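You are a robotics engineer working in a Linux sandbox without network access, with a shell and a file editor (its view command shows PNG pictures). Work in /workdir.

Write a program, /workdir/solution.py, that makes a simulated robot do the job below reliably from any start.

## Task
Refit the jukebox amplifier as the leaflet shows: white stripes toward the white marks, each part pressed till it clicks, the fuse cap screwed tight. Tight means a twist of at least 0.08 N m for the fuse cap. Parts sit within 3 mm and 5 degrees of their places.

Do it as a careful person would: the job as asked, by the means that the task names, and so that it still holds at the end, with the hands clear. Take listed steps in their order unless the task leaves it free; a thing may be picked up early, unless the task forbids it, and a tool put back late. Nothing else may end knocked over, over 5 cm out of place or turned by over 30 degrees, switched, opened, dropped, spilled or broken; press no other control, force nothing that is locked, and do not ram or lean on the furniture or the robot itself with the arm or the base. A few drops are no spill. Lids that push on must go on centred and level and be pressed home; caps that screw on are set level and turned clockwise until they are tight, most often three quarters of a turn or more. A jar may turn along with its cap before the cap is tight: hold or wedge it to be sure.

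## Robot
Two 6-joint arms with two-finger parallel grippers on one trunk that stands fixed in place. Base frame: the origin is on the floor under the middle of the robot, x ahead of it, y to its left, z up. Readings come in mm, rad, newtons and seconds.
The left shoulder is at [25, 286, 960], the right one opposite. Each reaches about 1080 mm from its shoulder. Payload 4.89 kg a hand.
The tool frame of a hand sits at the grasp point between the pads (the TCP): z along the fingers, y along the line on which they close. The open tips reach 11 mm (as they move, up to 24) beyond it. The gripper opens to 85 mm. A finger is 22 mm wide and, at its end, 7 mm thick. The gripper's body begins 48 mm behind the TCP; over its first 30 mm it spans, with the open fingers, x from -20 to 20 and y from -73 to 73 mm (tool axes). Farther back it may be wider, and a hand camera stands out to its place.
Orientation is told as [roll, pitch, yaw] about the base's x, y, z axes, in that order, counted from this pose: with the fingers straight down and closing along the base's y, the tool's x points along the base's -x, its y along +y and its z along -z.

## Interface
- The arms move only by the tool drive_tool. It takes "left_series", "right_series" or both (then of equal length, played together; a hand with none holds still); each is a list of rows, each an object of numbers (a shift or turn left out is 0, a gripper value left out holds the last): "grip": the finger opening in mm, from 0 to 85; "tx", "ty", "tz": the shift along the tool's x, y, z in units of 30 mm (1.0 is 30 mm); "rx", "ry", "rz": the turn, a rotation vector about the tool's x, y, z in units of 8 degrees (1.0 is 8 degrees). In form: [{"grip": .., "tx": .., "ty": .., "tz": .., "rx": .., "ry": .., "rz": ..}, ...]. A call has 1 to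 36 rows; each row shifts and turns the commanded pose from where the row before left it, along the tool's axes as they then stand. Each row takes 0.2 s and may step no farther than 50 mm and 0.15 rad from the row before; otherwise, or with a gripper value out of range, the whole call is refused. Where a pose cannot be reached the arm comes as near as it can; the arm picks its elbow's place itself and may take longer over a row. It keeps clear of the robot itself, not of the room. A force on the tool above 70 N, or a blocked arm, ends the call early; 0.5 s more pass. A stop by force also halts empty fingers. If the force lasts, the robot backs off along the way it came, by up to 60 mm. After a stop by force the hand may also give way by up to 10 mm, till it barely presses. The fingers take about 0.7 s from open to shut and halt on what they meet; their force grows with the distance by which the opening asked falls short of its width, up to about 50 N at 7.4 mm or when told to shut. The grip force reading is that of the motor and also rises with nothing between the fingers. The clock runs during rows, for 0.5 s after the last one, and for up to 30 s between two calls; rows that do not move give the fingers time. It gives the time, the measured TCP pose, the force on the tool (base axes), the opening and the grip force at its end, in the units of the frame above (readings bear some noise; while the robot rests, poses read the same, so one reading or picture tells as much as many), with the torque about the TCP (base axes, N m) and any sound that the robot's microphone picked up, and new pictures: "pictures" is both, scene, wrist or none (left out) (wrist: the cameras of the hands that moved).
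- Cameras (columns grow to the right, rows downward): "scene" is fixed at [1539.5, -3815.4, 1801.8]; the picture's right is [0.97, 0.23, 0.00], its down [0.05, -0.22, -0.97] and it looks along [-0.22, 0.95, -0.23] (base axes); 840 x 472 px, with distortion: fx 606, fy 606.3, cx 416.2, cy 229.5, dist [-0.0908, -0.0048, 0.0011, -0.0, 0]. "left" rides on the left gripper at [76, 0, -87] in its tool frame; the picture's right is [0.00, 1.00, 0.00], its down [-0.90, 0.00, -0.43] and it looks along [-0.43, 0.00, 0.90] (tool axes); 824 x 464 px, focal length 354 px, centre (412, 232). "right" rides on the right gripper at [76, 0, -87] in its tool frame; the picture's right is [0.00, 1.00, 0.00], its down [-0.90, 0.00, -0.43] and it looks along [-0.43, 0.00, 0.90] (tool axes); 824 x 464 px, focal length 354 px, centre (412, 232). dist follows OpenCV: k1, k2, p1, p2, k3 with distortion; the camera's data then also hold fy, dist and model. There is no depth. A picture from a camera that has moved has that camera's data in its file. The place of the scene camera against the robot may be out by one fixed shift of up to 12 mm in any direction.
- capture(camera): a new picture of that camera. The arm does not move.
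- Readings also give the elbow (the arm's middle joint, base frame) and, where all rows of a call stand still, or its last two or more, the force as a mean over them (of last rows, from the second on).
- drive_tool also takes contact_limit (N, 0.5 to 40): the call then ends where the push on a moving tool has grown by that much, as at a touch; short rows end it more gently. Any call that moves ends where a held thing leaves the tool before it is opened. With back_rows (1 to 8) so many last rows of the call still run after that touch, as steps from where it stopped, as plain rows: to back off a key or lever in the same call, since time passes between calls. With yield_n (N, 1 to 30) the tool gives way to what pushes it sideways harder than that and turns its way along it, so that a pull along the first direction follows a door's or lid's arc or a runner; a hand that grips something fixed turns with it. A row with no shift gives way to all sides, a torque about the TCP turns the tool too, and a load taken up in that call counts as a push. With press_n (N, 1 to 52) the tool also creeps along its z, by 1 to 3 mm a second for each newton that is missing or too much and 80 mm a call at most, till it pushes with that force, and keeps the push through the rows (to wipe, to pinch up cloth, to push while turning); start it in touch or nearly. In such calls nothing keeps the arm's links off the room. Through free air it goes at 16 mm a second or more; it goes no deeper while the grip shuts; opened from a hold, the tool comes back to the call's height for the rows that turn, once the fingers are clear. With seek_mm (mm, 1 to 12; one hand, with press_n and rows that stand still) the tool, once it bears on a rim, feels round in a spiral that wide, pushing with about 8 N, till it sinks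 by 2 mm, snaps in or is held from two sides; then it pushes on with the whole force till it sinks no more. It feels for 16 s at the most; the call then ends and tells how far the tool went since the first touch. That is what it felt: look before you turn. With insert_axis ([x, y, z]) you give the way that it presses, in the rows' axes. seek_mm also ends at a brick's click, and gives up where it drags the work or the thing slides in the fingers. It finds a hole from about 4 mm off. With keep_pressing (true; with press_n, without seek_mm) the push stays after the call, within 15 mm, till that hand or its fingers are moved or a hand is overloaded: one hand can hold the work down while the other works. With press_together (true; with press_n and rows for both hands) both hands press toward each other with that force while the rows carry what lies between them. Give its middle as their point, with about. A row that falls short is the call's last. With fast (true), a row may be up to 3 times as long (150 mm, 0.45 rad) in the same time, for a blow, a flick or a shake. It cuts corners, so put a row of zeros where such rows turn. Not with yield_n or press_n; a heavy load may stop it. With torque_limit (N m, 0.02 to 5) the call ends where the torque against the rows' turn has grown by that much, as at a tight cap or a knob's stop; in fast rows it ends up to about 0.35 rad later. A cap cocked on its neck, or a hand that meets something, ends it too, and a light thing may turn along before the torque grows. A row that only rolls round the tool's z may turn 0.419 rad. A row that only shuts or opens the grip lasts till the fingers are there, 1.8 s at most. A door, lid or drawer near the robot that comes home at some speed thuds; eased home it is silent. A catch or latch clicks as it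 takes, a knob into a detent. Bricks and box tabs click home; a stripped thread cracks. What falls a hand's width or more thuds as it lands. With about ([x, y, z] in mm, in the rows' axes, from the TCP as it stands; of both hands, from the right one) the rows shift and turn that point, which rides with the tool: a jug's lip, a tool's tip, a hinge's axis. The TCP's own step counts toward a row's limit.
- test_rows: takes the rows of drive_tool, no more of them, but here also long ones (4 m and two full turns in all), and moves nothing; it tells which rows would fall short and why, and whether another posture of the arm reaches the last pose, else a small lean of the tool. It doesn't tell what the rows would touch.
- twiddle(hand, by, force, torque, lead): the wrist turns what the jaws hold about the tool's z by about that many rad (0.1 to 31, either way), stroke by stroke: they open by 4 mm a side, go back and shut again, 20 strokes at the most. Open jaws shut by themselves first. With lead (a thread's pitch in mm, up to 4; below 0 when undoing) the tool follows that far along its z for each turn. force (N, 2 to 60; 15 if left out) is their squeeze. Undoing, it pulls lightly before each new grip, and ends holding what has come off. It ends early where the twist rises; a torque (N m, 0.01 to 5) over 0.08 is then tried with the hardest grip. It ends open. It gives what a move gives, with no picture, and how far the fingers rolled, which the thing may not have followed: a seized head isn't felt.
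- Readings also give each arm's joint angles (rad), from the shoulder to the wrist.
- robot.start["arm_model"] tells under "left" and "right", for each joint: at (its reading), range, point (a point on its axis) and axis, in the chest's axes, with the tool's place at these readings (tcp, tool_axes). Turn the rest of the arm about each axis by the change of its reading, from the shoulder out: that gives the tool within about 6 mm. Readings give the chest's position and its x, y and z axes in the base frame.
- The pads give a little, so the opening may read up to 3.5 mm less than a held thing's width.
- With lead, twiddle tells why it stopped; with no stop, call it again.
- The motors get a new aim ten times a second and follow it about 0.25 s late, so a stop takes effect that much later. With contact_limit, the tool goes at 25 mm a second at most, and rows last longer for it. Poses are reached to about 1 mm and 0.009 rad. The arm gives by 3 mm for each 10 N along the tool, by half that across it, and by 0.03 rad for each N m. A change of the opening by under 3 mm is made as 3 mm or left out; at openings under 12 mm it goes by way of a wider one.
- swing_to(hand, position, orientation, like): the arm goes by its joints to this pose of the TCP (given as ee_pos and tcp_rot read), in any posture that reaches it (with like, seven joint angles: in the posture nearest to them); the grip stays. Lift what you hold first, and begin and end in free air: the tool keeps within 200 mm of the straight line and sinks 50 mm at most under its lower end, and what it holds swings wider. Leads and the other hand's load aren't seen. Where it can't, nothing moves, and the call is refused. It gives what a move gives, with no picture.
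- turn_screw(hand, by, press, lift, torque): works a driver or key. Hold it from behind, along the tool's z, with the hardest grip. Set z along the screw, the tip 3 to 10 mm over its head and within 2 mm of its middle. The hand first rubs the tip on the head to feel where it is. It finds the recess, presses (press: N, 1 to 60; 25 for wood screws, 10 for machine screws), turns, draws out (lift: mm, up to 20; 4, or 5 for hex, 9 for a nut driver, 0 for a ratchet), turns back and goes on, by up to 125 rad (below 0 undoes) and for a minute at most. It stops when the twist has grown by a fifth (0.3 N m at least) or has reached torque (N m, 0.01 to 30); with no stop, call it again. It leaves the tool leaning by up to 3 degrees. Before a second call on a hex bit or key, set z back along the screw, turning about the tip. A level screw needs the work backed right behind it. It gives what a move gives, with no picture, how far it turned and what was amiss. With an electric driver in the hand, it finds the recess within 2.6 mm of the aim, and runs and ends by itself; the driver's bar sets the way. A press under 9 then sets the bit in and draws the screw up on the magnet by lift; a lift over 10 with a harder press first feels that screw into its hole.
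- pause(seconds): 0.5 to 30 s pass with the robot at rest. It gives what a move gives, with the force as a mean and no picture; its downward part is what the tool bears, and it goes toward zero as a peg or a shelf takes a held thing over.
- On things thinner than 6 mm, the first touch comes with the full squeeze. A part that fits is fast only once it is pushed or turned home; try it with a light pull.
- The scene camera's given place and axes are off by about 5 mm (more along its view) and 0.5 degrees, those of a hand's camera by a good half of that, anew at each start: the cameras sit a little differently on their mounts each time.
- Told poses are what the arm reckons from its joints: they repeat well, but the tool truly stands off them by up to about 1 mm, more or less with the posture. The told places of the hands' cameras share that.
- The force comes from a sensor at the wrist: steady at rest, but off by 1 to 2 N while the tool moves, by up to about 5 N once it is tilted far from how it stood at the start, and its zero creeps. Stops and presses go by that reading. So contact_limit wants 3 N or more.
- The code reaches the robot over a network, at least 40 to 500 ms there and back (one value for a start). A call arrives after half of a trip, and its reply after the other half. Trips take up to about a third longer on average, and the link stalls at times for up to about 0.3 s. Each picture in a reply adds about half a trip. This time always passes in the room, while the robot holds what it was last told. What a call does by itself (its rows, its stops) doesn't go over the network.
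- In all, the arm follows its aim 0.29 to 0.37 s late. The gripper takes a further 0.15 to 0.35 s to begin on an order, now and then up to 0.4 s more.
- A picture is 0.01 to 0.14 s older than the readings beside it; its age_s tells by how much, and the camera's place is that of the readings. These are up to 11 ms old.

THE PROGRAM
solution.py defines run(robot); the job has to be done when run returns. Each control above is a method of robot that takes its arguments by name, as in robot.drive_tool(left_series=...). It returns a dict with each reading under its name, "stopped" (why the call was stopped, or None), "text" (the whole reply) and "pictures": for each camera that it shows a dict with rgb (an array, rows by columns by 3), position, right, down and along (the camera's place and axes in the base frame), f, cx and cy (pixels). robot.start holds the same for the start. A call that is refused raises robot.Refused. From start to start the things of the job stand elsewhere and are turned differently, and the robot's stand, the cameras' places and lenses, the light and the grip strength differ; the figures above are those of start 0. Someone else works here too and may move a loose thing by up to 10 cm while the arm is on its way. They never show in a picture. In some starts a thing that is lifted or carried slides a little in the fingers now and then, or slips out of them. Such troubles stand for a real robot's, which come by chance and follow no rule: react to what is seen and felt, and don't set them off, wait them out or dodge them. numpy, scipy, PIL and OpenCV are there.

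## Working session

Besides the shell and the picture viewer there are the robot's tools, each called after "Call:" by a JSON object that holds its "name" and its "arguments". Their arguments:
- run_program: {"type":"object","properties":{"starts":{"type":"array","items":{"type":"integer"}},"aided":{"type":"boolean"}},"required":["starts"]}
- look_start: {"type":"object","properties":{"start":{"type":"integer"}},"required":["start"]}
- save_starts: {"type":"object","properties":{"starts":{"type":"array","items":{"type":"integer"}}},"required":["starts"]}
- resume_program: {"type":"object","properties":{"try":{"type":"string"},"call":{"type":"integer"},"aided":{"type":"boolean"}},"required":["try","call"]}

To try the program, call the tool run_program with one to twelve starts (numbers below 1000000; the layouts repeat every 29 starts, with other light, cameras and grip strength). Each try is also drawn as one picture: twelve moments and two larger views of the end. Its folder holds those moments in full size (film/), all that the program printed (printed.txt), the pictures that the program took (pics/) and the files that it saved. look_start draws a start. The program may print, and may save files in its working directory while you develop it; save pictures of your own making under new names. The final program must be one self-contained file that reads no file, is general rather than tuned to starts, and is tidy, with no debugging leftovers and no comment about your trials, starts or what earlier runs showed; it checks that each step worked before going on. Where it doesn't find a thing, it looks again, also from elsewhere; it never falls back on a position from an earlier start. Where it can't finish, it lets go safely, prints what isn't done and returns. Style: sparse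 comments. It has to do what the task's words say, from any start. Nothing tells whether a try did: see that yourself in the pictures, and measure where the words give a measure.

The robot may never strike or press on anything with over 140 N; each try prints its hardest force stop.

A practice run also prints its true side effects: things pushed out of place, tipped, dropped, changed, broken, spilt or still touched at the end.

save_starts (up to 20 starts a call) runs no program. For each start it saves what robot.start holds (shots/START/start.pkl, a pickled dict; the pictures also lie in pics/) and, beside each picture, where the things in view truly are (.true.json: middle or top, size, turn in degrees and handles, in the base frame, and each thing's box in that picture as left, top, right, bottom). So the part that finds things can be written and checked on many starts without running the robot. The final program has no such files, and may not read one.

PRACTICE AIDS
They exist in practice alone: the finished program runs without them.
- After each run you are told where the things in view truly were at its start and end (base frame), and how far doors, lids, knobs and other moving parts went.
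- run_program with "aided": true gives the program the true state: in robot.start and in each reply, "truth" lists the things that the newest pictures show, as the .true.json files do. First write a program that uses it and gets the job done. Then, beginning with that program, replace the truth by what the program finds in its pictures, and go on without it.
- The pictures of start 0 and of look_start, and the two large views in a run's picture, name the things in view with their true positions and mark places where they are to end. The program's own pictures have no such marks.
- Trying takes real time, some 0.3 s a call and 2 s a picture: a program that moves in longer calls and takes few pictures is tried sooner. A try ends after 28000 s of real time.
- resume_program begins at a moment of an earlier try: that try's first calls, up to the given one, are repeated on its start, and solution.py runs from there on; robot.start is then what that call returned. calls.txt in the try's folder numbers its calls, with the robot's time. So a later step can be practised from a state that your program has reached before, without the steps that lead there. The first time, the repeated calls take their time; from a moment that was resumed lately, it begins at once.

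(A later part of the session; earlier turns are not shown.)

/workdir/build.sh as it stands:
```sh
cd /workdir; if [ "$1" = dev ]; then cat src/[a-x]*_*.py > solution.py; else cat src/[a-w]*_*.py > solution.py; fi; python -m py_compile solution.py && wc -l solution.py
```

```bash
cd /workdir && for s in 30 53 72; do echo == $s; sed -n '1,/===== pilot/p' runs/045_start$s/trace.txt | cut -c1-150 | head -42; done
```

```text
== 30
find_chassis #1-45 29s table 730.0, 15 parts []
 locate #46-49 0s 0.75 err [-0.8  0.1 -0. ] tilt 91/90 yaw -31/-30.0
 plan_pick #50-49 0s c 1.9 right p90 s2 w10 play 16
    still 0.73 err [-0.8  0.1 -0. ] tilt 91/90 yaw -31/-30.0
pilot bulb: the fingers missed it
 follow_chassis #58-62 0s [748.  -21.6 730. ] -41.5 true [([748.0, -22.0, 787.0], -42.0)]
 take_stock #63-81 21s table 730.0, 15 parts [('valve shield', 6), ('valve shield', 8)]
 locate #82-85 0s 0.72 err [-0.6  0.6  0.2] tilt 91/90 yaw -30/-119.0
 plan_pick #86-85 0s c 6.4 right p90 s22 w10 play 16
    still 0.63 err [-0.6  0.6  0.2] tilt 91/90 yaw -30/-119.0
 hold #90-90 0s right w 10.4 foot [-20.9   0.   20.7] axis [57.3 -0.  -0. ]
 hand_over #92-91 0s 
    fit_held 0.00 moved [0. 0. 0.] err [ 0.2 -0.1 -0.2] tilt 107/106 yaw 110/81.0
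  hold #99-99 0s left w 10.0 foot [ 0.4 -0.  17.9] axis [-49.6   0.   28.7]
 hand_over #92-101 1s 
    fit_held 0.00 moved [0. 0. 0.] err [-0.2  0.4 -0.5] tilt 49/49 yaw 39/124.0
  hold #109-109 0s right w 10.4 foot [-0.7 -0.  40.8] axis [ -0.    0.  -57.3]
 hand_over #102-111 1s 
    fit_held 0.67 moved [ 0.  -0.1 -1.1] err [-0.  -0.9  0.4] tilt 53/54 yaw -10/96.0
 inspect #112-120 1s right w 10.4 foot [-0.4 -0.2 39.7] axis [ -1.4   0.3 -57.3]
    sockets [0.2 0.2] err [-0.2  0.3  0.5] tilt 0/1 yaw -22/60.0
   #125 r {'contact_limit': 3.5} z 828.0 F [0.4, 0.6, 1.4] w 10.4   stopped in row 8 (right hand): the force on the tool changed by as much as was ask
 lower #121-125 0s z 2.4 F [0.4 0.6 1.4]
   #129 r {} z 825.7 F [-7.2, -2.7, 36.6] w 10.4 snap  None
 push #126-131 0s z -1.6 F [3.4 1.8 9. ]
fit #46-133 26s ===== pilot bulb
== 53
find_chassis #1-41 28s table 731.3, 15 parts []
 locate #42-49 1s 0.51 err [-0.5  0.4  0.8] tilt 88/90 yaw 58/-118.0
 plan_pick #50-49 0s c 3.0 left p90 s2 w10 play 16
    still 0.65 err [-0.5  0.4  0.8] tilt 88/90 yaw 58/-118.0
 hold #54-54 0s left w 10.0 foot [-2.1  0.  22.1] axis [57.3 -0.   0. ]
    fit_held 0.00 moved [0. 0. 0.] err [-1.3 -1.6  0.6] tilt 68/70 yaw -45/134.0
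  hold #63-63 0s right w 9.6 foot [-5.9 -0.  42.8] axis [ 15.8   0.  -55.1]
 hand_over #56-65 1s 
    fit_held 0.53 moved [ 1.5  0.  -0.2] err [-0.5 -2.2  0.4] tilt 57/64 yaw -48/140.0
 inspect #66-78 1s right w 9.2 foot [-4.4  0.  42.6] axis [ 15.8  -0.  -55.1]
    sockets [-0.2  0.1] err [ 0.6 -0.6  2.7] tilt 0/8 yaw -9/172.0
   #84 r {'contact_limit': 3.5} z 836.9 F [0.7, -0.7, 0.8] w 0.0   stopped in row 6 (right hand): the force on the tool changed by as much as was aske
pilot bulb: the part slipped out
 follow_chassis #89-95 0s [745.  157.3 731.3] 136.2 true [([747.0, 159.0, 787.0], 136.0)]
 take_stock #96-124 22s table 731.3, 15 parts [('valve shield', 7)]
 locate #125-128 0s 0.38 err [-1.6 -1.3  0.4] tilt 0/0 yaw 46/174.0
 plan_pick #129-128 0s c 0.9 left p0 s15 w10 play 16
    still 0.40 err [-1.6 -1.3  0.4] tilt 0/0 yaw 46/174.0
 hold #133-133 0s left w 10.4 foot [ 0.4  0.  40.4] axis [  0.1  -0.  -57.3]
    fit_held 0.65 moved [-0.5 -0.1 -1. ] err [-2.1 -0.1  0.1] tilt 41/45 yaw -0/116.0
 inspect #135-142 1s left w 10.4 foot [ 0.1 -0.2 39.4] axis [ -0.3   0.4 -57.3]
    sockets [0.1 0.1] err [-0.4 -0.7  0.5] tilt 0/3 yaw 12/141.0
   #147 l {'contact_limit': 3.5} z 827.9 F [-0.2, 0.9, 0.5] w 10.4    the force on the tool changed by as much as 
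 lower #143-147 0s z 1.2 F [-0.2  0.9  0.5]
   #149 l {} z 826.1 F [-4.5, 1.8, 18.5] w 10.4 snap  None
 push #148-151 0s z -0.6 F [ 1.  -0.5  7.5]
fit #42-153 28s ===== pilot bulb
== 72
find_chassis #1-41 28s table 729.9, 15 parts []
 locate #42-45 0s 0.69 err [-0.  -0.3  0.5] tilt 89/90 yaw -47/140.0
 plan_pick #46-45 1s c 5.5 right p90 s2 w10 play 5
    still 0.69 err [-0.  -0.3  0.5] tilt 89/90 yaw -47/140.0
   #50 r {} z 759.7 F [0.7, -0.6, 1.6] w 0.0   stopped in row 1 (right hand): the held thing left the tool; the commanded pose is now the measured one
pilot bulb: the fingers missed it
 follow_chassis #54-60 0s [741.2  76.1 729.9] -44.8 true [([741.0, 76.0, 787.0], -45.0)]
 take_stock #61-76 21s table 729.9, 15 parts [('valve shield', 5)]
 locate #77-80 0s 0.56 err [ 0.1 -0.4 -0.2] tilt 92/90 yaw 134/45.0
 plan_pick #81-80 0s c 9.8 right p90 s13 w26 play 16
    still 0.62 err [ 0.1 -0.4 -0.2] tilt 92/90 yaw 134/45.0
pilot bulb: the fingers missed it
 follow_chassis #92-95 0s [741.2  76.1 729.9] -44.8 true [([741.0, 76.0, 787.0], -45.0)]
 take_stock #96-111 24s table 729.9, 15 parts [('capacitor', 9), ('output valve', 8), ('pilot bulb', 482)]
pilot bulb: it is not where it was seen
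 follow_chassis #123-126 0s [741.2  76.1 729.9] -44.8 true [([741.0, 76.0, 787.0], -45.0)]
 take_stock #127-145 29s table 729.9, 15 parts [('pilot bulb', 658)]
pilot bulb: it is not where it was seen
 follow_chassis #152-155 0s [741.2  76.1 729.9] -44.8 true [([741.0, 76.0, 787.0], -45.0)]
 take_stock #156-177 32s table 729.9, 15 parts [('valve shield', 5)]
 locate #178-181 0s 0.44 err [ 0.2 -0.2 -0.3] tilt 91/90 yaw 136/45.0
 plan_pick #182-181 0s 
   #185 l {'contact_limit': 3} z 766.0 F [-1.0, -0.1, 1.2] w 0.0   stopped in row 21 (left hand): the force on the tool changed by as much as was aske
 drag #182-189 0s 
 take_stock #190-212 22s table 729.9, 15 parts []
 locate #213-216 0s 0.57 err [ 0.4 -0.  -0.4] tilt 89/90 yaw -46/45.0
 plan_pick #217-216 0s c 8.1 right p90 s13 w26 play 16
    still 0.70 err [ 0.4 -0.  -0.4] tilt 89/90 yaw -46/45.0
 hold #221-221 0s right w 26.0 foot [-7.8 13.  20.3] axis [ -0.  -57.3   0. ]
 hand_over #223-222 0s 
 hand_over #223-222 0s 
   #227 r {'contact_limit': 3} z 756.2 F [-0.3, -0.4, -0.3] w 26.0    the force on the tool changed by as much as 
 put_down #223-229 0s 
 locate #230-237 0s 0.61 err [ 0.1 -0.4  0.1] tilt 93/90 yaw -172/29.0
 plan_pick #238-237 1s c 2.0 left p90 s2 w10 play 16
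    still 0.56 err [ 0.1 -0.4  0.1] tilt 93/90 yaw -172/29.0
 hold #242-242 0s left w 10.5 foot [-2.4  0.  20.8] axis [57.3 -0.   0.3]
    fit_held 0.00 moved [0. 0. 0.] err [-0.2 -0.6  0.4] tilt 57/54 yaw 179/-8.0
  hold #251-251 0s right w 10.5 foot [-0.8 -0.  40.3] axis [ -0.1   0.  -57.3]
 hand_over #244-253 1s 
    fit_held 0.70 moved [ 0.   0.  -0.7] err [-0.9 -0.8  0.8] tilt 40/40 yaw 144/-41.0
 inspect #254-265 1s right w 10.5 foot [-0.8  0.  39.5] axis [  0.3  -0.  -57.3]
```

```bash
cd /workdir && for d in runs/038* runs/039* runs/042* runs/045*; do echo -n "$(basename $d | sed s/_start/-/) "; sed -n '1,/===== pilot/p' $d/trace.txt | awk '/plan_pick/{printf "[%s %s pl%s] ", $7,$8,$11} /hold #/{printf "w%s ", $6} /drag #/{printf "drag "} /put_down/{printf "put "} /^pilot bulb/{printf "<%s %s %s> ", $3,$4,$5} /inspect/{sub(/.*foot/,""); gsub(/[][]/," "); printf "z%s p%s ", $3,$5} /sockets/{sub(/.*tilt/,""); printf "T%s ", $1} END{print ""}'; done | cut -c1-210; cat runs/0{38,39,42,45}*/trace.txt | grep -E '^[a-z ]+: ' | sed 's/^[a-z ]*: //' | sort | uniq -c | sort -rn
```

```text
038-14 [p90 s2 pl5] <something is in> [p90 s2 pl5] w10.4 w10.4 z42.2 p-0.4 T0/2 
038-24 [p105 s2 pl16] w10.1 <the fingers missed> <the fingers missed> w10.1 z44.4 p-6.8 <the part slipped> [p45 s6 pl8] w10.4 put [p90 s2 pl16] w10.1 w10.4 z41.5 p15.3 T0/1 
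038-28 [p90 s2 pl16] w10.4 w10.4 z42.6 p-0.8 T0/1 
038-3 [p90 s2 pl16] w10.4 w10.4 z32.6 p0.2 T0/1 <it does not> z40.1 p1.9 T0/2 
038-38 [p90 s2 pl16] w10.4 w10.4 z42.1 p-0.2 T0/2 
038-39 [p90 s2 pl16] w10.5 w10.5 z42.3 p-0. T0/0 
038-41 [p90 s2 pl16] w10.3 w10.3 z32.1 p0.2 T0/0 <it does not> zFAILED p'fit', <no clear way> z38.2 p0.6 T0/1 
038-42 [p90 s1 pl16] w10.1 w10.3 z40. p0.1 T0/1 
038-52 [  pl] drag [p90 s13 pl8] w25.9 put [p90 s2 pl16] w10.4 w10.4 z39.7 p0.4 T0/1 
039-45 [p90 s2 pl16] w10.3 w10.3 z39.1 p1.5 T0/1 
039-46 [p90 s2 pl8] w10.4 w10.4 z41.7 p0.4 T0/4 
039-47 [p90 s3 pl16] w10.4 w10.4 z39.9 p0.3 T0/1 
039-50 [p90 s2 pl16] w10.3 w10.3 z40.6 p-0.6 T0/1 
039-51 [p90 s2 pl16] w10.2 w10.2 z41.4 p0.1 T0/1 
039-55 [p90 s2 pl16] w10.4 w10.4 z39.3 p-1. T0/1 
039-56 [p90 s2 pl16] w10.4 w10.4 z40.3 p-0.6 T0/0 
039-58 [p90 s2 pl16] w10.4 w10.4 z40.3 p-0.1 T0/1 
039-60 [  pl] drag [  pl] drag [  pl] drag [  pl] drag [  pl] drag <it cannot be> [  pl] drag [  pl] drag [  pl] drag [p90 s-0 pl5] w10.3 w10.3 z40.4 p-1.4 T0/1 
039-62 [p90 s2 pl16] w10.4 w10.4 z41.3 p0.6 T0/2 
042-34 [p90 s2 pl16] w10.4 w10.4 z41.2 p-10. T0/2 
042-40 [p90 s26 pl16] w10.6 w9.9 w10.6 z40.7 p1.6 T0/2 
042-44 [p90 s2 pl16] w10.4 w10.4 z40.6 p0.1 T0/1 
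042-46 [p90 s2 pl8] w10.4 w10.4 z41.7 p1.8 T0/1 
042-49 [p90 s2 pl16] w10.2 w10.2 z40.2 p-0. T0/0 
042-54 [p90 s2 pl16] w10.5 w10.5 z41. p-0.2 T0/1 
042-56 [p90 s2 pl16] w10.4 w10.4 z40.9 p-0.8 T0/1 
042-58 [p90 s2 pl16] w10.4 w10.4 z42.4 p1.5 T0/1 
042-60 [  pl] drag [  pl] drag [p75 s2 pl5] w9.7 w9.7 z43.9 p-7.5 T0/6 <the part slipped> [p0 s15 pl16] w10.3 z40.3 p-0.9 T0/1 
042-62 [p90 s2 pl16] w10.4 w10.4 z42.9 p0.1 T0/1 
045-30 [p90 s2 pl16] <the fingers missed> [p90 s22 pl16] w10.4 w10.0 w10.4 z39.7 p-1.4 T0/1 
045-35 [p90 s2 pl16] w10.4 w10.4 z40.2 p-0.3 T0/1 
045-36 [p90 s2 pl16] w10.5 w10.5 z41.8 p-0.4 T0/1 
045-37 [p90 s2 pl16] w10.4 w10.4 z41. p-1.4 T0/2 
045-48 [p105 s8 pl16] w9.7 put [p90 s2 pl16] w10.1 w10.5 z41.9 p-0.7 T0/0 
045-53 [p90 s2 pl16] w10.0 w9.6 z42.6 p15.8 T0/8 <the part slipped> [p0 s15 pl16] w10.4 z39.4 p-0.3 T0/3 
045-57 [p90 s2 pl16] w10.3 w10.3 z39.5 p1.9 T0/1 
045-63 [p90 s2 pl16] w10.4 w10.4 z39.7 p7.9 T0/1 
045-72 [p90 s2 pl5] <the fingers missed> [p90 s13 pl16] <the fingers missed> <it is not> <it is not> [  pl] drag [p90 s13 pl16] w26.0 put [p90 s2 pl16] w10.5 w10.5 z39.5 p0.3 T0/2 
045-87 [p90 s2 pl16] w10.3 w10.3 z41.3 p-0.6 T0/1 
     46 none is in sight
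     31 it is not where it was seen
     13 the part cannot be reached
     11 it has slid in the fingers
      9 the part slipped out
      9 it does not go in
      6 the fingers missed it
      6 no clear way for the right arm
      5 something is in the way
      3 it cannot be picked up
      2 no place to look the part over
      1 the hand does not hold what it should
      1 it stands too high
```

```bash
cd /workdir && bash build.sh && grep -nE "truth|pickle|open\(|dev only|print\(" solution.py | cut -c1-140; md5sum solution.py; cp solution.py final_046.py
```

```text
2204 solution.py
787:def footprint(kind, upright):
969:        match, yaw = self.grid.search(layers, footprint(kind, upright), max(kind.length / 2, kind.girth) + 14,
1784:                print(f'chassis: {trouble}')
2176:                print(f'{seat.kind.name}: {trouble}')
2191:                    print(f'{arm.name} arm: {trouble}')
2199:        print(f'Stopped: {trouble}.')
2203:        print('A pop was heard: a fitted part may have come loose.')
2204:    print('Not fitted: ' + ', '.join(left) if left else 'All parts are fitted.')
c982f2ed17b65701362b83cad76ef4c8  solution.py
```

Call:
{"name": "run_program", "arguments": {"starts": [200,201,202,203,204,205,206,207,208,209]}}

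```text
start 200: the program ran to its end; ended at 2133 s after 881 calls; force stops 0; side effects: none; picture: runs/046_start200/film.png
truly, at the start (base frame, mm): amplifier chassis middle [745.0, 162.0, 787.0], turned -48.0 degrees; cartridge fuse middle [797.0, -130.0, 750.0], turned -45.0 degrees; small valve middle [641.0, -69.0, 740.0], turned -47.0 degrees; valve shield middle [560.0, 101.0, 744.0], turned -93.0 degrees; small valve middle [919.0, 49.0, 740.0], turned 17.0 degrees; valve shield middle [390.0, 205.0, 744.0], turned 45.0 degrees; small valve middle [692.0, -131.0, 740.0], turned -24.0 degrees; valve shield middle [648.0, 385.0, 744.0], turned 62.0 degrees; capacitor middle [709.0, -45.0, 747.0], turned -130.0 degrees; tall valve middle [1013.0, -66.0, 752.0], turned 83.0 degrees; output valve middle [736.0, -165.0, 746.0], turned -133.0 degrees; output valve middle [972.0, 39.0, 746.0], turned -156.0 degrees; fuse cap middle [523.0, 192.0, 742.0], turned 163.0 degrees; pilot bulb middle [831.0, -307.0, 735.0], turned 81.0 degrees; lamp cover middle [540.0, 316.0, 741.0], turned 126.0 degrees; volume knob middle [627.0, 70.0, 740.0], turned 29.0 degrees
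truly, at the end (base frame, mm): amplifier chassis middle [745.0, 162.0, 787.0], turned -48.0 degrees; small valve middle [618.0, 209.0, 811.0], turned -151.0 degrees; valve shield middle [618.0, 209.0, 815.0], turned -58.0 degrees; small valve middle [654.0, 168.0, 811.0], turned 116.0 degrees; valve shield middle [691.0, 127.0, 815.0], turned 110.0 degrees; small valve middle [691.0, 127.0, 811.0], turned -177.0 degrees; valve shield middle [654.0, 168.0, 815.0], turned -36.0 degrees; capacitor middle [796.0, 207.0, 825.0], turned -48.0 degrees; tall valve middle [675.0, 240.0, 839.0], turned -48.0 degrees; output valve middle [722.0, 188.0, 830.0], turned -48.0 degrees; output valve middle [768.0, 136.0, 830.0], turned -48.0 degrees; fuse cap middle [815.0, 74.0, 809.0], turned -121.0 degrees; lamp cover middle [730.0, 79.0, 804.0], turned -111.0 degrees; volume knob middle [774.0, 33.0, 798.0], turned 108.0 degrees
output valve: it does not go in
All parts are fitted.

start 201: the program ran to its end; ended at 2172 s after 943 calls; force stops 0; side effects: none; picture: runs/046_start201/film.png
truly, at the start (base frame, mm): amplifier chassis middle [717.0, 1.0, 787.0], turned -44.0 degrees; cartridge fuse middle [757.0, -301.0, 750.0], turned -45.0 degrees; small valve middle [713.0, -325.0, 740.0], turned -17.0 degrees; valve shield middle [356.0, 1.0, 744.0], turned 67.0 degrees; small valve middle [905.0, -430.0, 740.0], turned 75.0 degrees; valve shield middle [530.0, -14.0, 744.0], turned -132.0 degrees; small valve middle [817.0, -439.0, 740.0], turned 32.0 degrees; valve shield middle [604.0, 220.0, 744.0], turned -148.0 degrees; capacitor middle [1001.0, -193.0, 747.0], turned 66.0 degrees; tall valve middle [639.0, -170.0, 750.0], turned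 145.0 degrees; output valve middle [922.0, -114.0, 746.0], turned 21.0 degrees; output valve middle [545.0, -192.0, 746.0], turned -137.0 degrees; fuse cap middle [438.0, 179.0, 742.0], turned -166.0 degrees; pilot bulb middle [688.0, -241.0, 735.0], turned 104.0 degrees; lamp cover middle [525.0, 252.0, 741.0], turned 143.0 degrees; volume knob middle [539.0, 123.0, 740.0], turned 11.0 degrees
truly, at the end (base frame, mm): amplifier chassis middle [717.0, 1.0, 787.0], turned -44.0 degrees; small valve middle [665.0, -38.0, 811.0], turned -114.0 degrees; valve shield middle [626.0, 1.0, 815.0], turned -134.0 degrees; small valve middle [587.0, 39.0, 811.0], turned 175.0 degrees; valve shield middle [587.0, 39.0, 815.0], turned 56.0 degrees; small valve middle [626.0, 1.0, 811.0], turned -174.0 degrees; valve shield middle [665.0, -38.0, 815.0], turned 34.0 degrees; capacitor middle [765.0, 50.0, 825.0], turned -44.0 degrees; tall valve middle [642.0, 75.0, 839.0], turned -45.0 degrees; output valve middle [742.0, -23.0, 830.0], turned -45.0 degrees; output valve middle [692.0, 26.0, 830.0], turned -46.0 degrees; fuse cap middle [793.0, -81.0, 809.0], turned -79.0 degrees; lamp cover middle [708.0, -82.0, 804.0], turned 44.0 degrees; volume knob middle [755.0, -125.0, 798.0], turned 98.0 degrees
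pilot bulb: the hand does not hold what it should
capacitor: it does not go in
tall valve: it has slid in the fingers
All parts are fitted.

start 202: the program ran to its end; ended at 2170 s after 847 calls; force stops 0; side effects: none; picture: runs/046_start202/film.png
truly, at the start (base frame, mm): amplifier chassis middle [775.0, 86.0, 787.0], turned -50.0 degrees; cartridge fuse middle [798.0, -194.0, 750.0], turned -47.0 degrees; small valve middle [570.0, -36.0, 740.0], turned 67.0 degrees; valve shield middle [684.0, -58.0, 744.0], turned 46.0 degrees; small valve middle [998.0, -163.0, 740.0], turned 11.0 degrees; valve shield middle [547.0, 87.0, 744.0], turned -65.0 degrees; small valve middle [738.0, -107.0, 740.0], turned -99.0 degrees; valve shield middle [415.0, 82.0, 744.0], turned 16.0 degrees; capacitor middle [623.0, -90.0, 747.0], turned -135.0 degrees; tall valve middle [726.0, -260.0, 750.0], turned 99.0 degrees; output valve middle [878.0, -100.0, 782.0], turned -2.0 degrees; output valve middle [996.0, -34.0, 746.0], turned 28.0 degrees; fuse cap middle [582.0, 353.0, 742.0], turned -146.0 degrees; pilot bulb middle [779.0, -341.0, 735.0], turned 112.0 degrees; lamp cover middle [577.0, 220.0, 741.0], turned 97.0 degrees; volume knob middle [579.0, -140.0, 740.0], turned 152.0 degrees
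truly, at the end (base frame, mm): amplifier chassis middle [775.0, 86.0, 787.0], turned -50.0 degrees; small valve middle [649.0, 136.0, 811.0], turned 114.0 degrees; valve shield middle [649.0, 136.0, 815.0], turned 119.0 degrees; small valve middle [720.0, 52.0, 811.0], turned -50.0 degrees; valve shield middle [684.0, 94.0, 815.0], turned 145.0 degrees; small valve middle [684.0, 94.0, 811.0], turned 146.0 degrees; valve shield middle [720.0, 52.0, 815.0], turned -87.0 degrees; capacitor middle [827.0, 129.0, 825.0], turned -50.0 degrees; tall valve middle [707.0, 166.0, 839.0], turned -50.0 degrees; output valve middle [798.0, 59.0, 830.0], turned -50.0 degrees; output valve middle [752.0, 112.0, 830.0], turned -50.0 degrees; fuse cap middle [843.0, -4.0, 809.0], turned -40.0 degrees; lamp cover middle [758.0, 3.0, 804.0], turned 67.0 degrees; volume knob middle [800.0, -44.0, 798.0], turned 11.0 degrees
All parts are fitted.

start 203: the program ran to its end; ended at 2266 s after 909 calls; force stops 0; side effects: none; picture: runs/046_start203/film.png
truly, at the start (base frame, mm): amplifier chassis middle [752.0, 80.0, 787.0], turned -45.0 degrees; cartridge fuse middle [793.0, -194.0, 750.0], turned -45.0 degrees; small valve middle [834.0, -319.0, 740.0], turned 178.0 degrees; valve shield middle [416.0, 179.0, 744.0], turned -18.0 degrees; small valve middle [763.0, -262.0, 740.0], turned 83.0 degrees; valve shield middle [611.0, 220.0, 744.0], turned 115.0 degrees; small valve middle [930.0, -291.0, 740.0], turned -65.0 degrees; valve shield middle [578.0, -3.0, 744.0], turned -72.0 degrees; capacitor middle [896.0, -371.0, 747.0], turned 72.0 degrees; tall valve middle [682.0, -141.0, 750.0], turned 121.0 degrees; output valve middle [1004.0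, -118.0, 746.0], turned -57.0 degrees; output valve middle [651.0, -48.0, 746.0], turned -17.0 degrees; fuse cap middle [453.0, 27.0, 742.0], turned 22.0 degrees; pilot bulb middle [739.0, -211.0, 735.0], turned -77.0 degrees; lamp cover middle [555.0, 79.0, 741.0], turned -46.0 degrees; volume knob middle [590.0, -101.0, 740.0], turned -2.0 degrees
truly, at the end (base frame, mm): amplifier chassis middle [752.0, 80.0, 787.0], turned -45.0 degrees; small valve middle [660.0, 81.0, 811.0], turned -142.0 degrees; valve shield middle [622.0, 120.0, 815.0], turned 0.0 degrees; small valve middle [622.0, 120.0, 811.0], turned -175.0 degrees; valve shield middle [660.0, 81.0, 815.0], turned 25.0 degrees; small valve middle [699.0, 42.0, 811.0], turned 111.0 degrees; valve shield middle [699.0, 42.0, 815.0], turned -85.0 degrees; capacitor middle [800.0, 128.0, 825.0], turned -45.0 degrees; tall valve middle [677.0, 154.0, 839.0], turned -45.0 degrees; output valve middle [776.0, 55.0, 830.0], turned -45.0 degrees; output valve middle [727.0, 105.0, 830.0], turned -45.0 degrees; fuse cap middle [827.0, -4.0, 809.0], turned 91.0 degrees; lamp cover middle [742.0, -4.0, 804.0], turned -118.0 degrees; volume knob middle [788.0, -47.0, 798.0], turned -56.0 degrees
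small valve: something is in the way
small valve: it is not where it was seen
All parts are fitted.

start 204: the program ran to its end; ended at 2035 s after 840 calls; force stops 0; side effects: none; picture: runs/046_start204/film.png
truly, at the start (base frame, mm): amplifier chassis middle [748.0, -22.0, 787.0], turned -42.0 degrees; cartridge fuse middle [807.0, -304.0, 750.0], turned -45.0 degrees; small valve middle [1004.0, -224.0, 740.0], turned -31.0 degrees; valve shield middle [553.0, 197.0, 744.0], turned 94.0 degrees; small valve middle [957.0, -196.0, 740.0], turned -42.0 degrees; valve shield middle [546.0, -199.0, 744.0], turned 36.0 degrees; small valve middle [712.0, -237.0, 740.0], turned -10.0 degrees; valve shield middle [545.0, -67.0, 744.0], turned 26.0 degrees; capacitor middle [844.0, -442.0, 747.0], turned 23.0 degrees; tall valve middle [674.0, -183.0, 750.0], turned -143.0 degrees; output valve middle [688.0, -360.0, 746.0], turned -141.0 degrees; output valve middle [707.0, -306.0, 746.0], turned -122.0 degrees; fuse cap middle [487.0, 60.0, 742.0], turned -64.0 degrees; pilot bulb middle [933.0, -449.0, 735.0], turned -30.0 degrees; volume knob middle [603.0, -120.0, 740.0], turned -84.0 degrees; amplifier leaflet middle [925.0, 112.0, 863.0], turned -45.0 degrees
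truly, at the end (base frame, mm): amplifier chassis middle [748.0, -22.0, 787.0], turned -42.0 degrees; valve shield middle [657.0, -27.0, 815.0], turned 123.0 degrees; small valve middle [616.0, 10.0, 811.0], turned -51.0 degrees; valve shield middle [616.0, 10.0, 815.0], turned 64.0 degrees; valve shield middle [698.0, -63.0, 815.0], turned 102.0 degrees; capacitor middle [793.0, 29.0, 825.0], turned -42.0 degrees; tall valve middle [670.0, 48.0, 839.0], turned -41.0 degrees; output valve middle [722.0, 2.0, 830.0], turned -40.0 degrees; output valve middle [774.0, -45.0, 830.0], turned -42.0 degrees; fuse cap middle [828.0, -100.0, 809.0], turned -63.0 degrees; lamp cover middle [743.0, -106.0, 804.0], turned -104.0 degrees; volume knob middle [792.0, -146.0, 798.0], turned 111.0 degrees
tall valve: it is not where it was seen
tall valve: it has slid in the fingers
All parts are fitted.

start 205: the program ran to its end; ended at 2313 s after 1012 calls; force stops 0; side effects: none; picture: runs/046_start205/film.png
truly, at the start (base frame, mm): amplifier chassis middle [764.0, 165.0, 787.0], turned -44.0 degrees; cartridge fuse middle [828.0, -159.0, 750.0], turned -45.0 degrees; small valve middle [884.0, -3.0, 740.0], turned -39.0 degrees; valve shield middle [418.0, 135.0, 744.0], turned 32.0 degrees; small valve middle [870.0, -289.0, 740.0], turned -115.0 degrees; valve shield middle [502.0, 258.0, 744.0], turned -47.0 degrees; small valve middle [645.0, -57.0, 740.0], turned -132.0 degrees; valve shield middle [346.0, 223.0, 744.0], turned 13.0 degrees; capacitor middle [1035.0, -18.0, 747.0], turned 63.0 degrees; tall valve middle [957.0, -325.0, 753.0], turned 68.0 degrees; output valve middle [790.0, -273.0, 746.0], turned -44.0 degrees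; output valve middle [750.0, -89.0, 746.0], turned 103.0 degrees; fuse cap middle [588.0, 4.0, 742.0], turned 124.0 degrees; pilot bulb middle [969.0, 23.0, 735.0], turned 119.0 degrees; lamp cover middle [551.0, 140.0, 741.0], turned -57.0 degrees; volume knob middle [470.0, 56.0, 740.0], turned -31.0 degrees
truly, at the end (base frame, mm): amplifier chassis middle [764.0, 165.0, 787.0], turned -44.0 degrees; valve shield middle [633.0, 202.0, 815.0], turned 151.0 degrees; small valve middle [673.0, 164.0, 811.0], turned -145.0 degrees; valve shield middle [712.0, 126.0, 815.0], turned -51.0 degrees; small valve middle [633.0, 202.0, 811.0], turned -133.0 degrees; valve shield middle [673.0, 164.0, 815.0], turned -129.0 degrees; capacitor middle [811.0, 214.0, 825.0], turned -43.0 degrees; tall valve middle [689.0, 238.0, 839.0], turned -44.0 degrees; output valve middle [789.0, 141.0, 830.0], turned -41.0 degrees; output valve middle [739.0, 189.0, 830.0], turned -45.0 degrees; fuse cap middle [840.0, 83.0, 809.0], turned -175.0 degrees; volume knob middle [802.0, 39.0, 798.0], turned 44.0 degrees
pilot bulb: the fingers missed it
pilot bulb: the fingers missed it
pilot bulb: it is not where it was seen
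All parts are fitted.

start 206: the program ran to its end; ended at 3050 s after 1151 calls; force stops 0; side effects: none; picture: runs/046_start206/film.png
truly, at the start (base frame, mm): amplifier chassis middle [742.0, 171.0, 787.0], turned -41.0 degrees; cartridge fuse middle [793.0, -124.0, 750.0], turned -45.0 degrees; small valve middle [997.0, -15.0, 740.0], turned 64.0 degrees; valve shield middle [380.0, 185.0, 744.0], turned -99.0 degrees; small valve middle [764.0, -57.0, 740.0], turned 115.0 degrees; valve shield middle [521.0, 309.0, 744.0], turned -134.0 degrees; small valve middle [707.0, -7.0, 740.0], turned -131.0 degrees; valve shield middle [524.0, 57.0, 744.0], turned -44.0 degrees; capacitor middle [1015.0, -108.0, 747.0], turned 20.0 degrees; tall valve middle [923.0, -282.0, 753.0], turned -177.0 degrees; output valve middle [934.0, 39.0, 746.0], turned 59.0 degrees; output valve middle [660.0, -33.0, 746.0], turned -20.0 degrees; fuse cap middle [465.0, 70.0, 742.0], turned 156.0 degrees; pilot bulb middle [576.0, 119.0, 735.0], turned -67.0 degrees; lamp cover middle [649.0, 411.0, 741.0], turned 163.0 degrees; volume knob middle [476.0, 225.0, 740.0], turned 141.0 degrees
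truly, at the end (base frame, mm): amplifier chassis middle [742.0, 171.0, 787.0], turned -41.0 degrees; valve shield middle [693.0, 130.0, 815.0], turned -11.0 degrees; valve shield middle [610.0, 202.0, 815.0], turned 154.0 degrees; valve shield middle [651.0, 166.0, 815.0], turned 81.0 degrees; capacitor middle [1143.0, -12.0, 747.0], turned 6.0 degrees; tall valve middle [923.0, -282.0, 753.0], turned -177.0 degrees; output valve middle [939.0, 47.0, 746.0], turned 60.0 degrees; output valve middle [660.0, -33.0, 746.0], turned -20.0 degrees; fuse cap middle [823.0, 93.0, 809.0], turned -120.0 degrees; lamp cover middle [738.0, 87.0, 804.0], turned -49.0 degrees; volume knob middle [787.0, 47.0, 798.0], turned 167.0 degrees
pilot bulb: the fingers missed it
capacitor: something is in the way
capacitor: the part slipped out
capacitor: the part cannot be reached
capacitor: the part cannot be reached
capacitor: the part cannot be reached
capacitor: the part cannot be reached
capacitor: the part cannot be reached
capacitor: the part cannot be reached
capacitor: the part cannot be reached
capacitor: the part cannot be reached
capacitor: the part cannot be reached
capacitor: the part cannot be reached
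capacitor: the part cannot be reached
capacitor: the part cannot be reached
capacitor: the part cannot be reached
Stopped: the capacitor could not be fitted.
Not fitted: capacitor, output valve, output valve, tall valve

start 207: the program ran to its end; ended at 1861 s after 796 calls; force stops 0; side effects: none; picture: runs/046_start207/film.png
truly, at the start (base frame, mm): amplifier chassis middle [750.0, 117.0, 787.0], turned 133.0 degrees; cartridge fuse middle [793.0, -194.0, 750.0], turned -45.0 degrees; small valve middle [960.0, -72.0, 740.0], turned 162.0 degrees; valve shield middle [502.0, 139.0, 744.0], turned 48.0 degrees; small valve middle [616.0, -124.0, 740.0], turned 113.0 degrees; valve shield middle [560.0, 255.0, 744.0], turned -96.0 degrees; small valve middle [678.0, -214.0, 740.0], turned -4.0 degrees; valve shield middle [469.0, 277.0, 744.0], turned 116.0 degrees; capacitor middle [736.0, -205.0, 747.0], turned 7.0 degrees; tall valve middle [659.0, -90.0, 750.0], turned 178.0 degrees; output valve middle [901.0, -57.0, 746.0], turned 37.0 degrees; output valve middle [632.0, 26.0, 746.0], turned 171.0 degrees; fuse cap middle [501.0, -48.0, 742.0], turned 166.0 degrees; pilot bulb middle [560.0, -29.0, 735.0], turned 58.0 degrees; volume knob middle [570.0, 97.0, 740.0], turned -29.0 degrees; valve block middle [875.0, -190.0, 739.0], turned -45.0 degrees
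truly, at the end (base frame, mm): amplifier chassis middle [750.0, 117.0, 787.0], turned 134.0 degrees; small valve middle [803.0, 153.0, 811.0], turned -131.0 degrees; valve shield middle [841.0, 114.0, 815.0], turned -153.0 degrees; small valve middle [841.0, 114.0, 811.0], turned -164.0 degrees; valve shield middle [803.0, 153.0, 815.0], turned 39.0 degrees; small valve middle [879.0, 74.0, 811.0], turned 176.0 degrees; valve shield middle [879.0, 74.0, 815.0], turned 38.0 degrees; capacitor middle [701.0, 70.0, 825.0], turned 134.0 degrees; tall valve middle [823.0, 40.0, 839.0], turned 133.0 degrees; output valve middle [726.0, 142.0, 830.0], turned 133.0 degrees; output valve middle [774.0, 91.0, 830.0], turned 134.0 degrees; fuse cap middle [677.0, 202.0, 809.0], turned 41.0 degrees; lamp cover middle [762.0, 200.0, 804.0], turned -27.0 degrees
All parts are fitted.

start 208: the program ran to its end; ended at 2702 s after 923 calls; force stops 0; side effects: none; picture: runs/046_start208/film.png
truly, at the start (base frame, mm): amplifier chassis middle [789.0, 77.0, 787.0], turned 140.0 degrees; cartridge fuse middle [832.0, -226.0, 750.0], turned -42.0 degrees; small valve middle [781.0, -195.0, 740.0], turned 16.0 degrees; valve shield middle [653.0, -166.0, 744.0], turned 27.0 degrees; valve shield middle [519.0, 178.0, 744.0], turned -153.0 degrees; valve shield middle [401.0, 142.0, 744.0], turned -132.0 degrees; capacitor middle [974.0, -385.0, 747.0], turned -19.0 degrees; tall valve middle [828.0, -319.0, 750.0], turned 44.0 degrees; output valve middle [697.0, -47.0, 746.0], turned -174.0 degrees; output valve middle [586.0, -112.0, 746.0], turned 105.0 degrees; fuse cap middle [583.0, 81.0, 742.0], turned 171.0 degrees; pilot bulb middle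 [524.0, 2.0, 735.0], turned -31.0 degrees; lamp cover middle [596.0, -13.0, 741.0], turned -64.0 degrees; volume knob middle [664.0, 289.0, 740.0], turned 91.0 degrees
truly, at the end (base frame, mm): amplifier chassis middle [789.0, 77.0, 787.0], turned 140.0 degrees; small valve middle [880.0, 84.0, 811.0], turned 40.0 degrees; valve shield middle [653.0, -166.0, 744.0], turned 27.0 degrees; small valve middle [922.0, 49.0, 811.0], turned -105.0 degrees; valve shield middle [401.0, 142.0, 744.0], turned -132.0 degrees; capacitor middle [974.0, -385.0, 747.0], turned -19.0 degrees; tall valve middle [828.0, -319.0, 750.0], turned 44.0 degrees; output valve middle [697.0, -47.0, 746.0], turned -174.0 degrees; output valve middle [586.0, -112.0, 746.0], turned 105.0 degrees; fuse cap middle [707.0, 154.0, 809.0], turned -87.0 degrees; lamp cover middle [792.0, 161.0, 804.0], turned -76.0 degrees; volume knob middle [742.0, 200.0, 798.0], turned 80.0 degrees
small valve: it is not where it was seen
small valve: the part cannot be reached
small valve: none is in sight
small valve: the part cannot be reached
small valve: the part cannot be reached
small valve: it is not where it was seen
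small valve: the part cannot be reached
small valve: it is not where it was seen
small valve: it is not where it was seen
small valve: the part cannot be reached
small valve: the part cannot be reached
small valve: it is not where it was seen
small valve: the part cannot be reached
small valve: the part cannot be reached
small valve: it is not where it was seen
small valve: the part cannot be reached
small valve: the part cannot be reached
Stopped: the small valve could not be fitted.
Not fitted: small valve, valve shield, valve shield, valve shield, capacitor, output valve, output valve, tall valve

start 209: the program ran to its end; ended at 2240 s after 914 calls; force stops 0; side effects: none; picture: runs/046_start209/film.png
truly, at the start (base frame, mm): amplifier chassis middle [794.0, 131.0, 787.0], turned -46.0 degrees; cartridge fuse middle [828.0, -159.0, 750.0], turned -45.0 degrees; small valve middle [754.0, -40.0, 740.0], turned 110.0 degrees; valve shield middle [632.0, -10.0, 744.0], turned 173.0 degrees; small valve middle [1010.0, -65.0, 740.0], turned 125.0 degrees; valve shield middle [605.0, 325.0, 744.0], turned -84.0 degrees; small valve middle [800.0, -249.0, 740.0], turned -112.0 degrees; valve shield middle [539.0, 150.0, 744.0], turned -63.0 degrees; capacitor middle [1002.0, -161.0, 777.0], turned -25.0 degrees; tall valve middle [758.0, -186.0, 750.0], turned 74.0 degrees; output valve middle [939.0, -36.0, 746.0], turned 48.0 degrees; output valve middle [987.0, 31.0, 746.0], turned 65.0 degrees; fuse cap middle [685.0, -76.0, 742.0], turned 36.0 degrees; pilot bulb middle [661.0, -117.0, 735.0], turned 145.0 degrees; lamp cover middle [525.0, 52.0, 741.0], turned 167.0 degrees; volume knob middle [573.0, 259.0, 740.0], turned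 179.0 degrees
truly, at the end (base frame, mm): amplifier chassis middle [794.0, 131.0, 787.0], turned -46.0 degrees; small valve middle [665.0, 174.0, 811.0], turned -1.0 degrees; valve shield middle [665.0, 174.0, 815.0], turned 74.0 degrees; small valve middle [741.0, 94.0, 811.0], turned 26.0 degrees; valve shield middle [741.0, 94.0, 815.0], turned -30.0 degrees; small valve middle [703.0, 134.0, 811.0], turned 78.0 degrees; valve shield middle [703.0, 134.0, 815.0], turned 78.0 degrees; capacitor middle [844.0, 178.0, 825.0], turned -47.0 degrees; tall valve middle [722.0, 207.0, 839.0], turned -46.0 degrees; output valve middle [818.0, 106.0, 830.0], turned -47.0 degrees; output valve middle [770.0, 157.0, 830.0], turned -45.0 degrees; fuse cap middle [867.0, 46.0, 809.0], turned -163.0 degrees; lamp cover middle [782.0, 48.0, 804.0], turned -73.0 degrees; volume knob middle [827.0, 4.0, 798.0], turned -78.0 degrees
tall valve: it has slid in the fingers
All parts are fitted.
```

```bash
cd /workdir; ls runs/046_start208 runs/046_start208/pics | head -24; ls runs/046_start208/pics | wc -l; cat runs/046_start208/pics/$(ls runs/046_start208/pics | grep json | sed -n 30p) | cut -c1-600; grep -v -E "drive_tool$|capture$" runs/046_start206/calls.txt | head -20
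```

```text
runs/046_start208:
calls.txt
film
film.png
pics
printed.txt
solution.py

runs/046_start208/pics:
000_left.json
000_left.png
000_right.json
000_right.png
000_scene.json
000_scene.png
004_left.json
004_left.png
006_left.json
006_left.png
010_right.json
010_right.png
013_right.json
013_right.png
015_right.json
572
{"position": [717.9, 109.2, 1002.3], "right": [-0.5668, 0.8238, -0.004], "down": [0.6859, 0.4746, 0.5515], "along": [0.4562, 0.3099, -0.8342], "f": 353.5, "cx": 412.0, "cy": 232.0, "age_s": 0.028}
271 678.4 s twiddle
272 703.2 s twiddle
```

```bash
cd /workdir && ls && wc -l src/* && cat runs/046_start208/printed.txt && cat runs/046_start206/printed.txt
```

```text
__pycache__
build.sh
cal0.pkl
count.txt
data
dev.py
dv.py
e1.py
e2.py
ed.py
exp
exp.sh
final_046.py
lay.py
lib
mont.py
pics
py
resume.txt
runs
sheet.py
shots
show.sh
solution.py
src
src_038
src_039
src_042
src_045
start0
t
t1.py
t2.py
t3.py
tr.sh
view
   169 src/a_geometry.py
   188 src/b_model.py
   178 src/c_view.py
   102 src/d1_chassis.py
   138 src/d2_outline.py
   276 src/d3_scene.py
   116 src/d4_held.py
   221 src/e_motion.py
   332 src/f_plans.py
   484 src/g_job.py
    17 src/x_a_state.py
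   112 src/x_dev.py
  2333 total
small valve: it is not where it was seen
small valve: the part cannot be reached
small valve: none is in sight
small valve: the part cannot be reached
small valve: the part cannot be reached
small valve: it is not where it was seen
small valve: the part cannot be reached
small valve: it is not where it was seen
small valve: it is not where it was seen
small valve: the part cannot be reached
small valve: the part cannot be reached
small valve: it is not where it was seen
small valve: the part cannot be reached
small valve: the part cannot be reached
small valve: it is not where it was seen
small valve: the part cannot be reached
small valve: the part cannot be reached
Stopped: the small valve could not be fitted.
Not fitted: small valve, valve shield, valve shield, valve shield, capacitor, output valve, output valve, tall valve
pilot bulb: the fingers missed it
capacitor: something is in the way
capacitor: the part slipped out
capacitor: the part cannot be reached
capacitor: the part cannot be reached
capacitor: the part cannot be reached
capacitor: the part cannot be reached
capacitor: the part cannot be reached
capacitor: the part cannot be reached
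capacitor: the part cannot be reached
capacitor: the part cannot be reached
capacitor: the part cannot be reached
capacitor: the part cannot be reached
capacitor: the part cannot be reached
capacitor: the part cannot be reached
capacitor: the part cannot be reached
Stopped: the capacitor could not be fitted.
Not fitted: capacitor, output valve, output valve, tall valve
```

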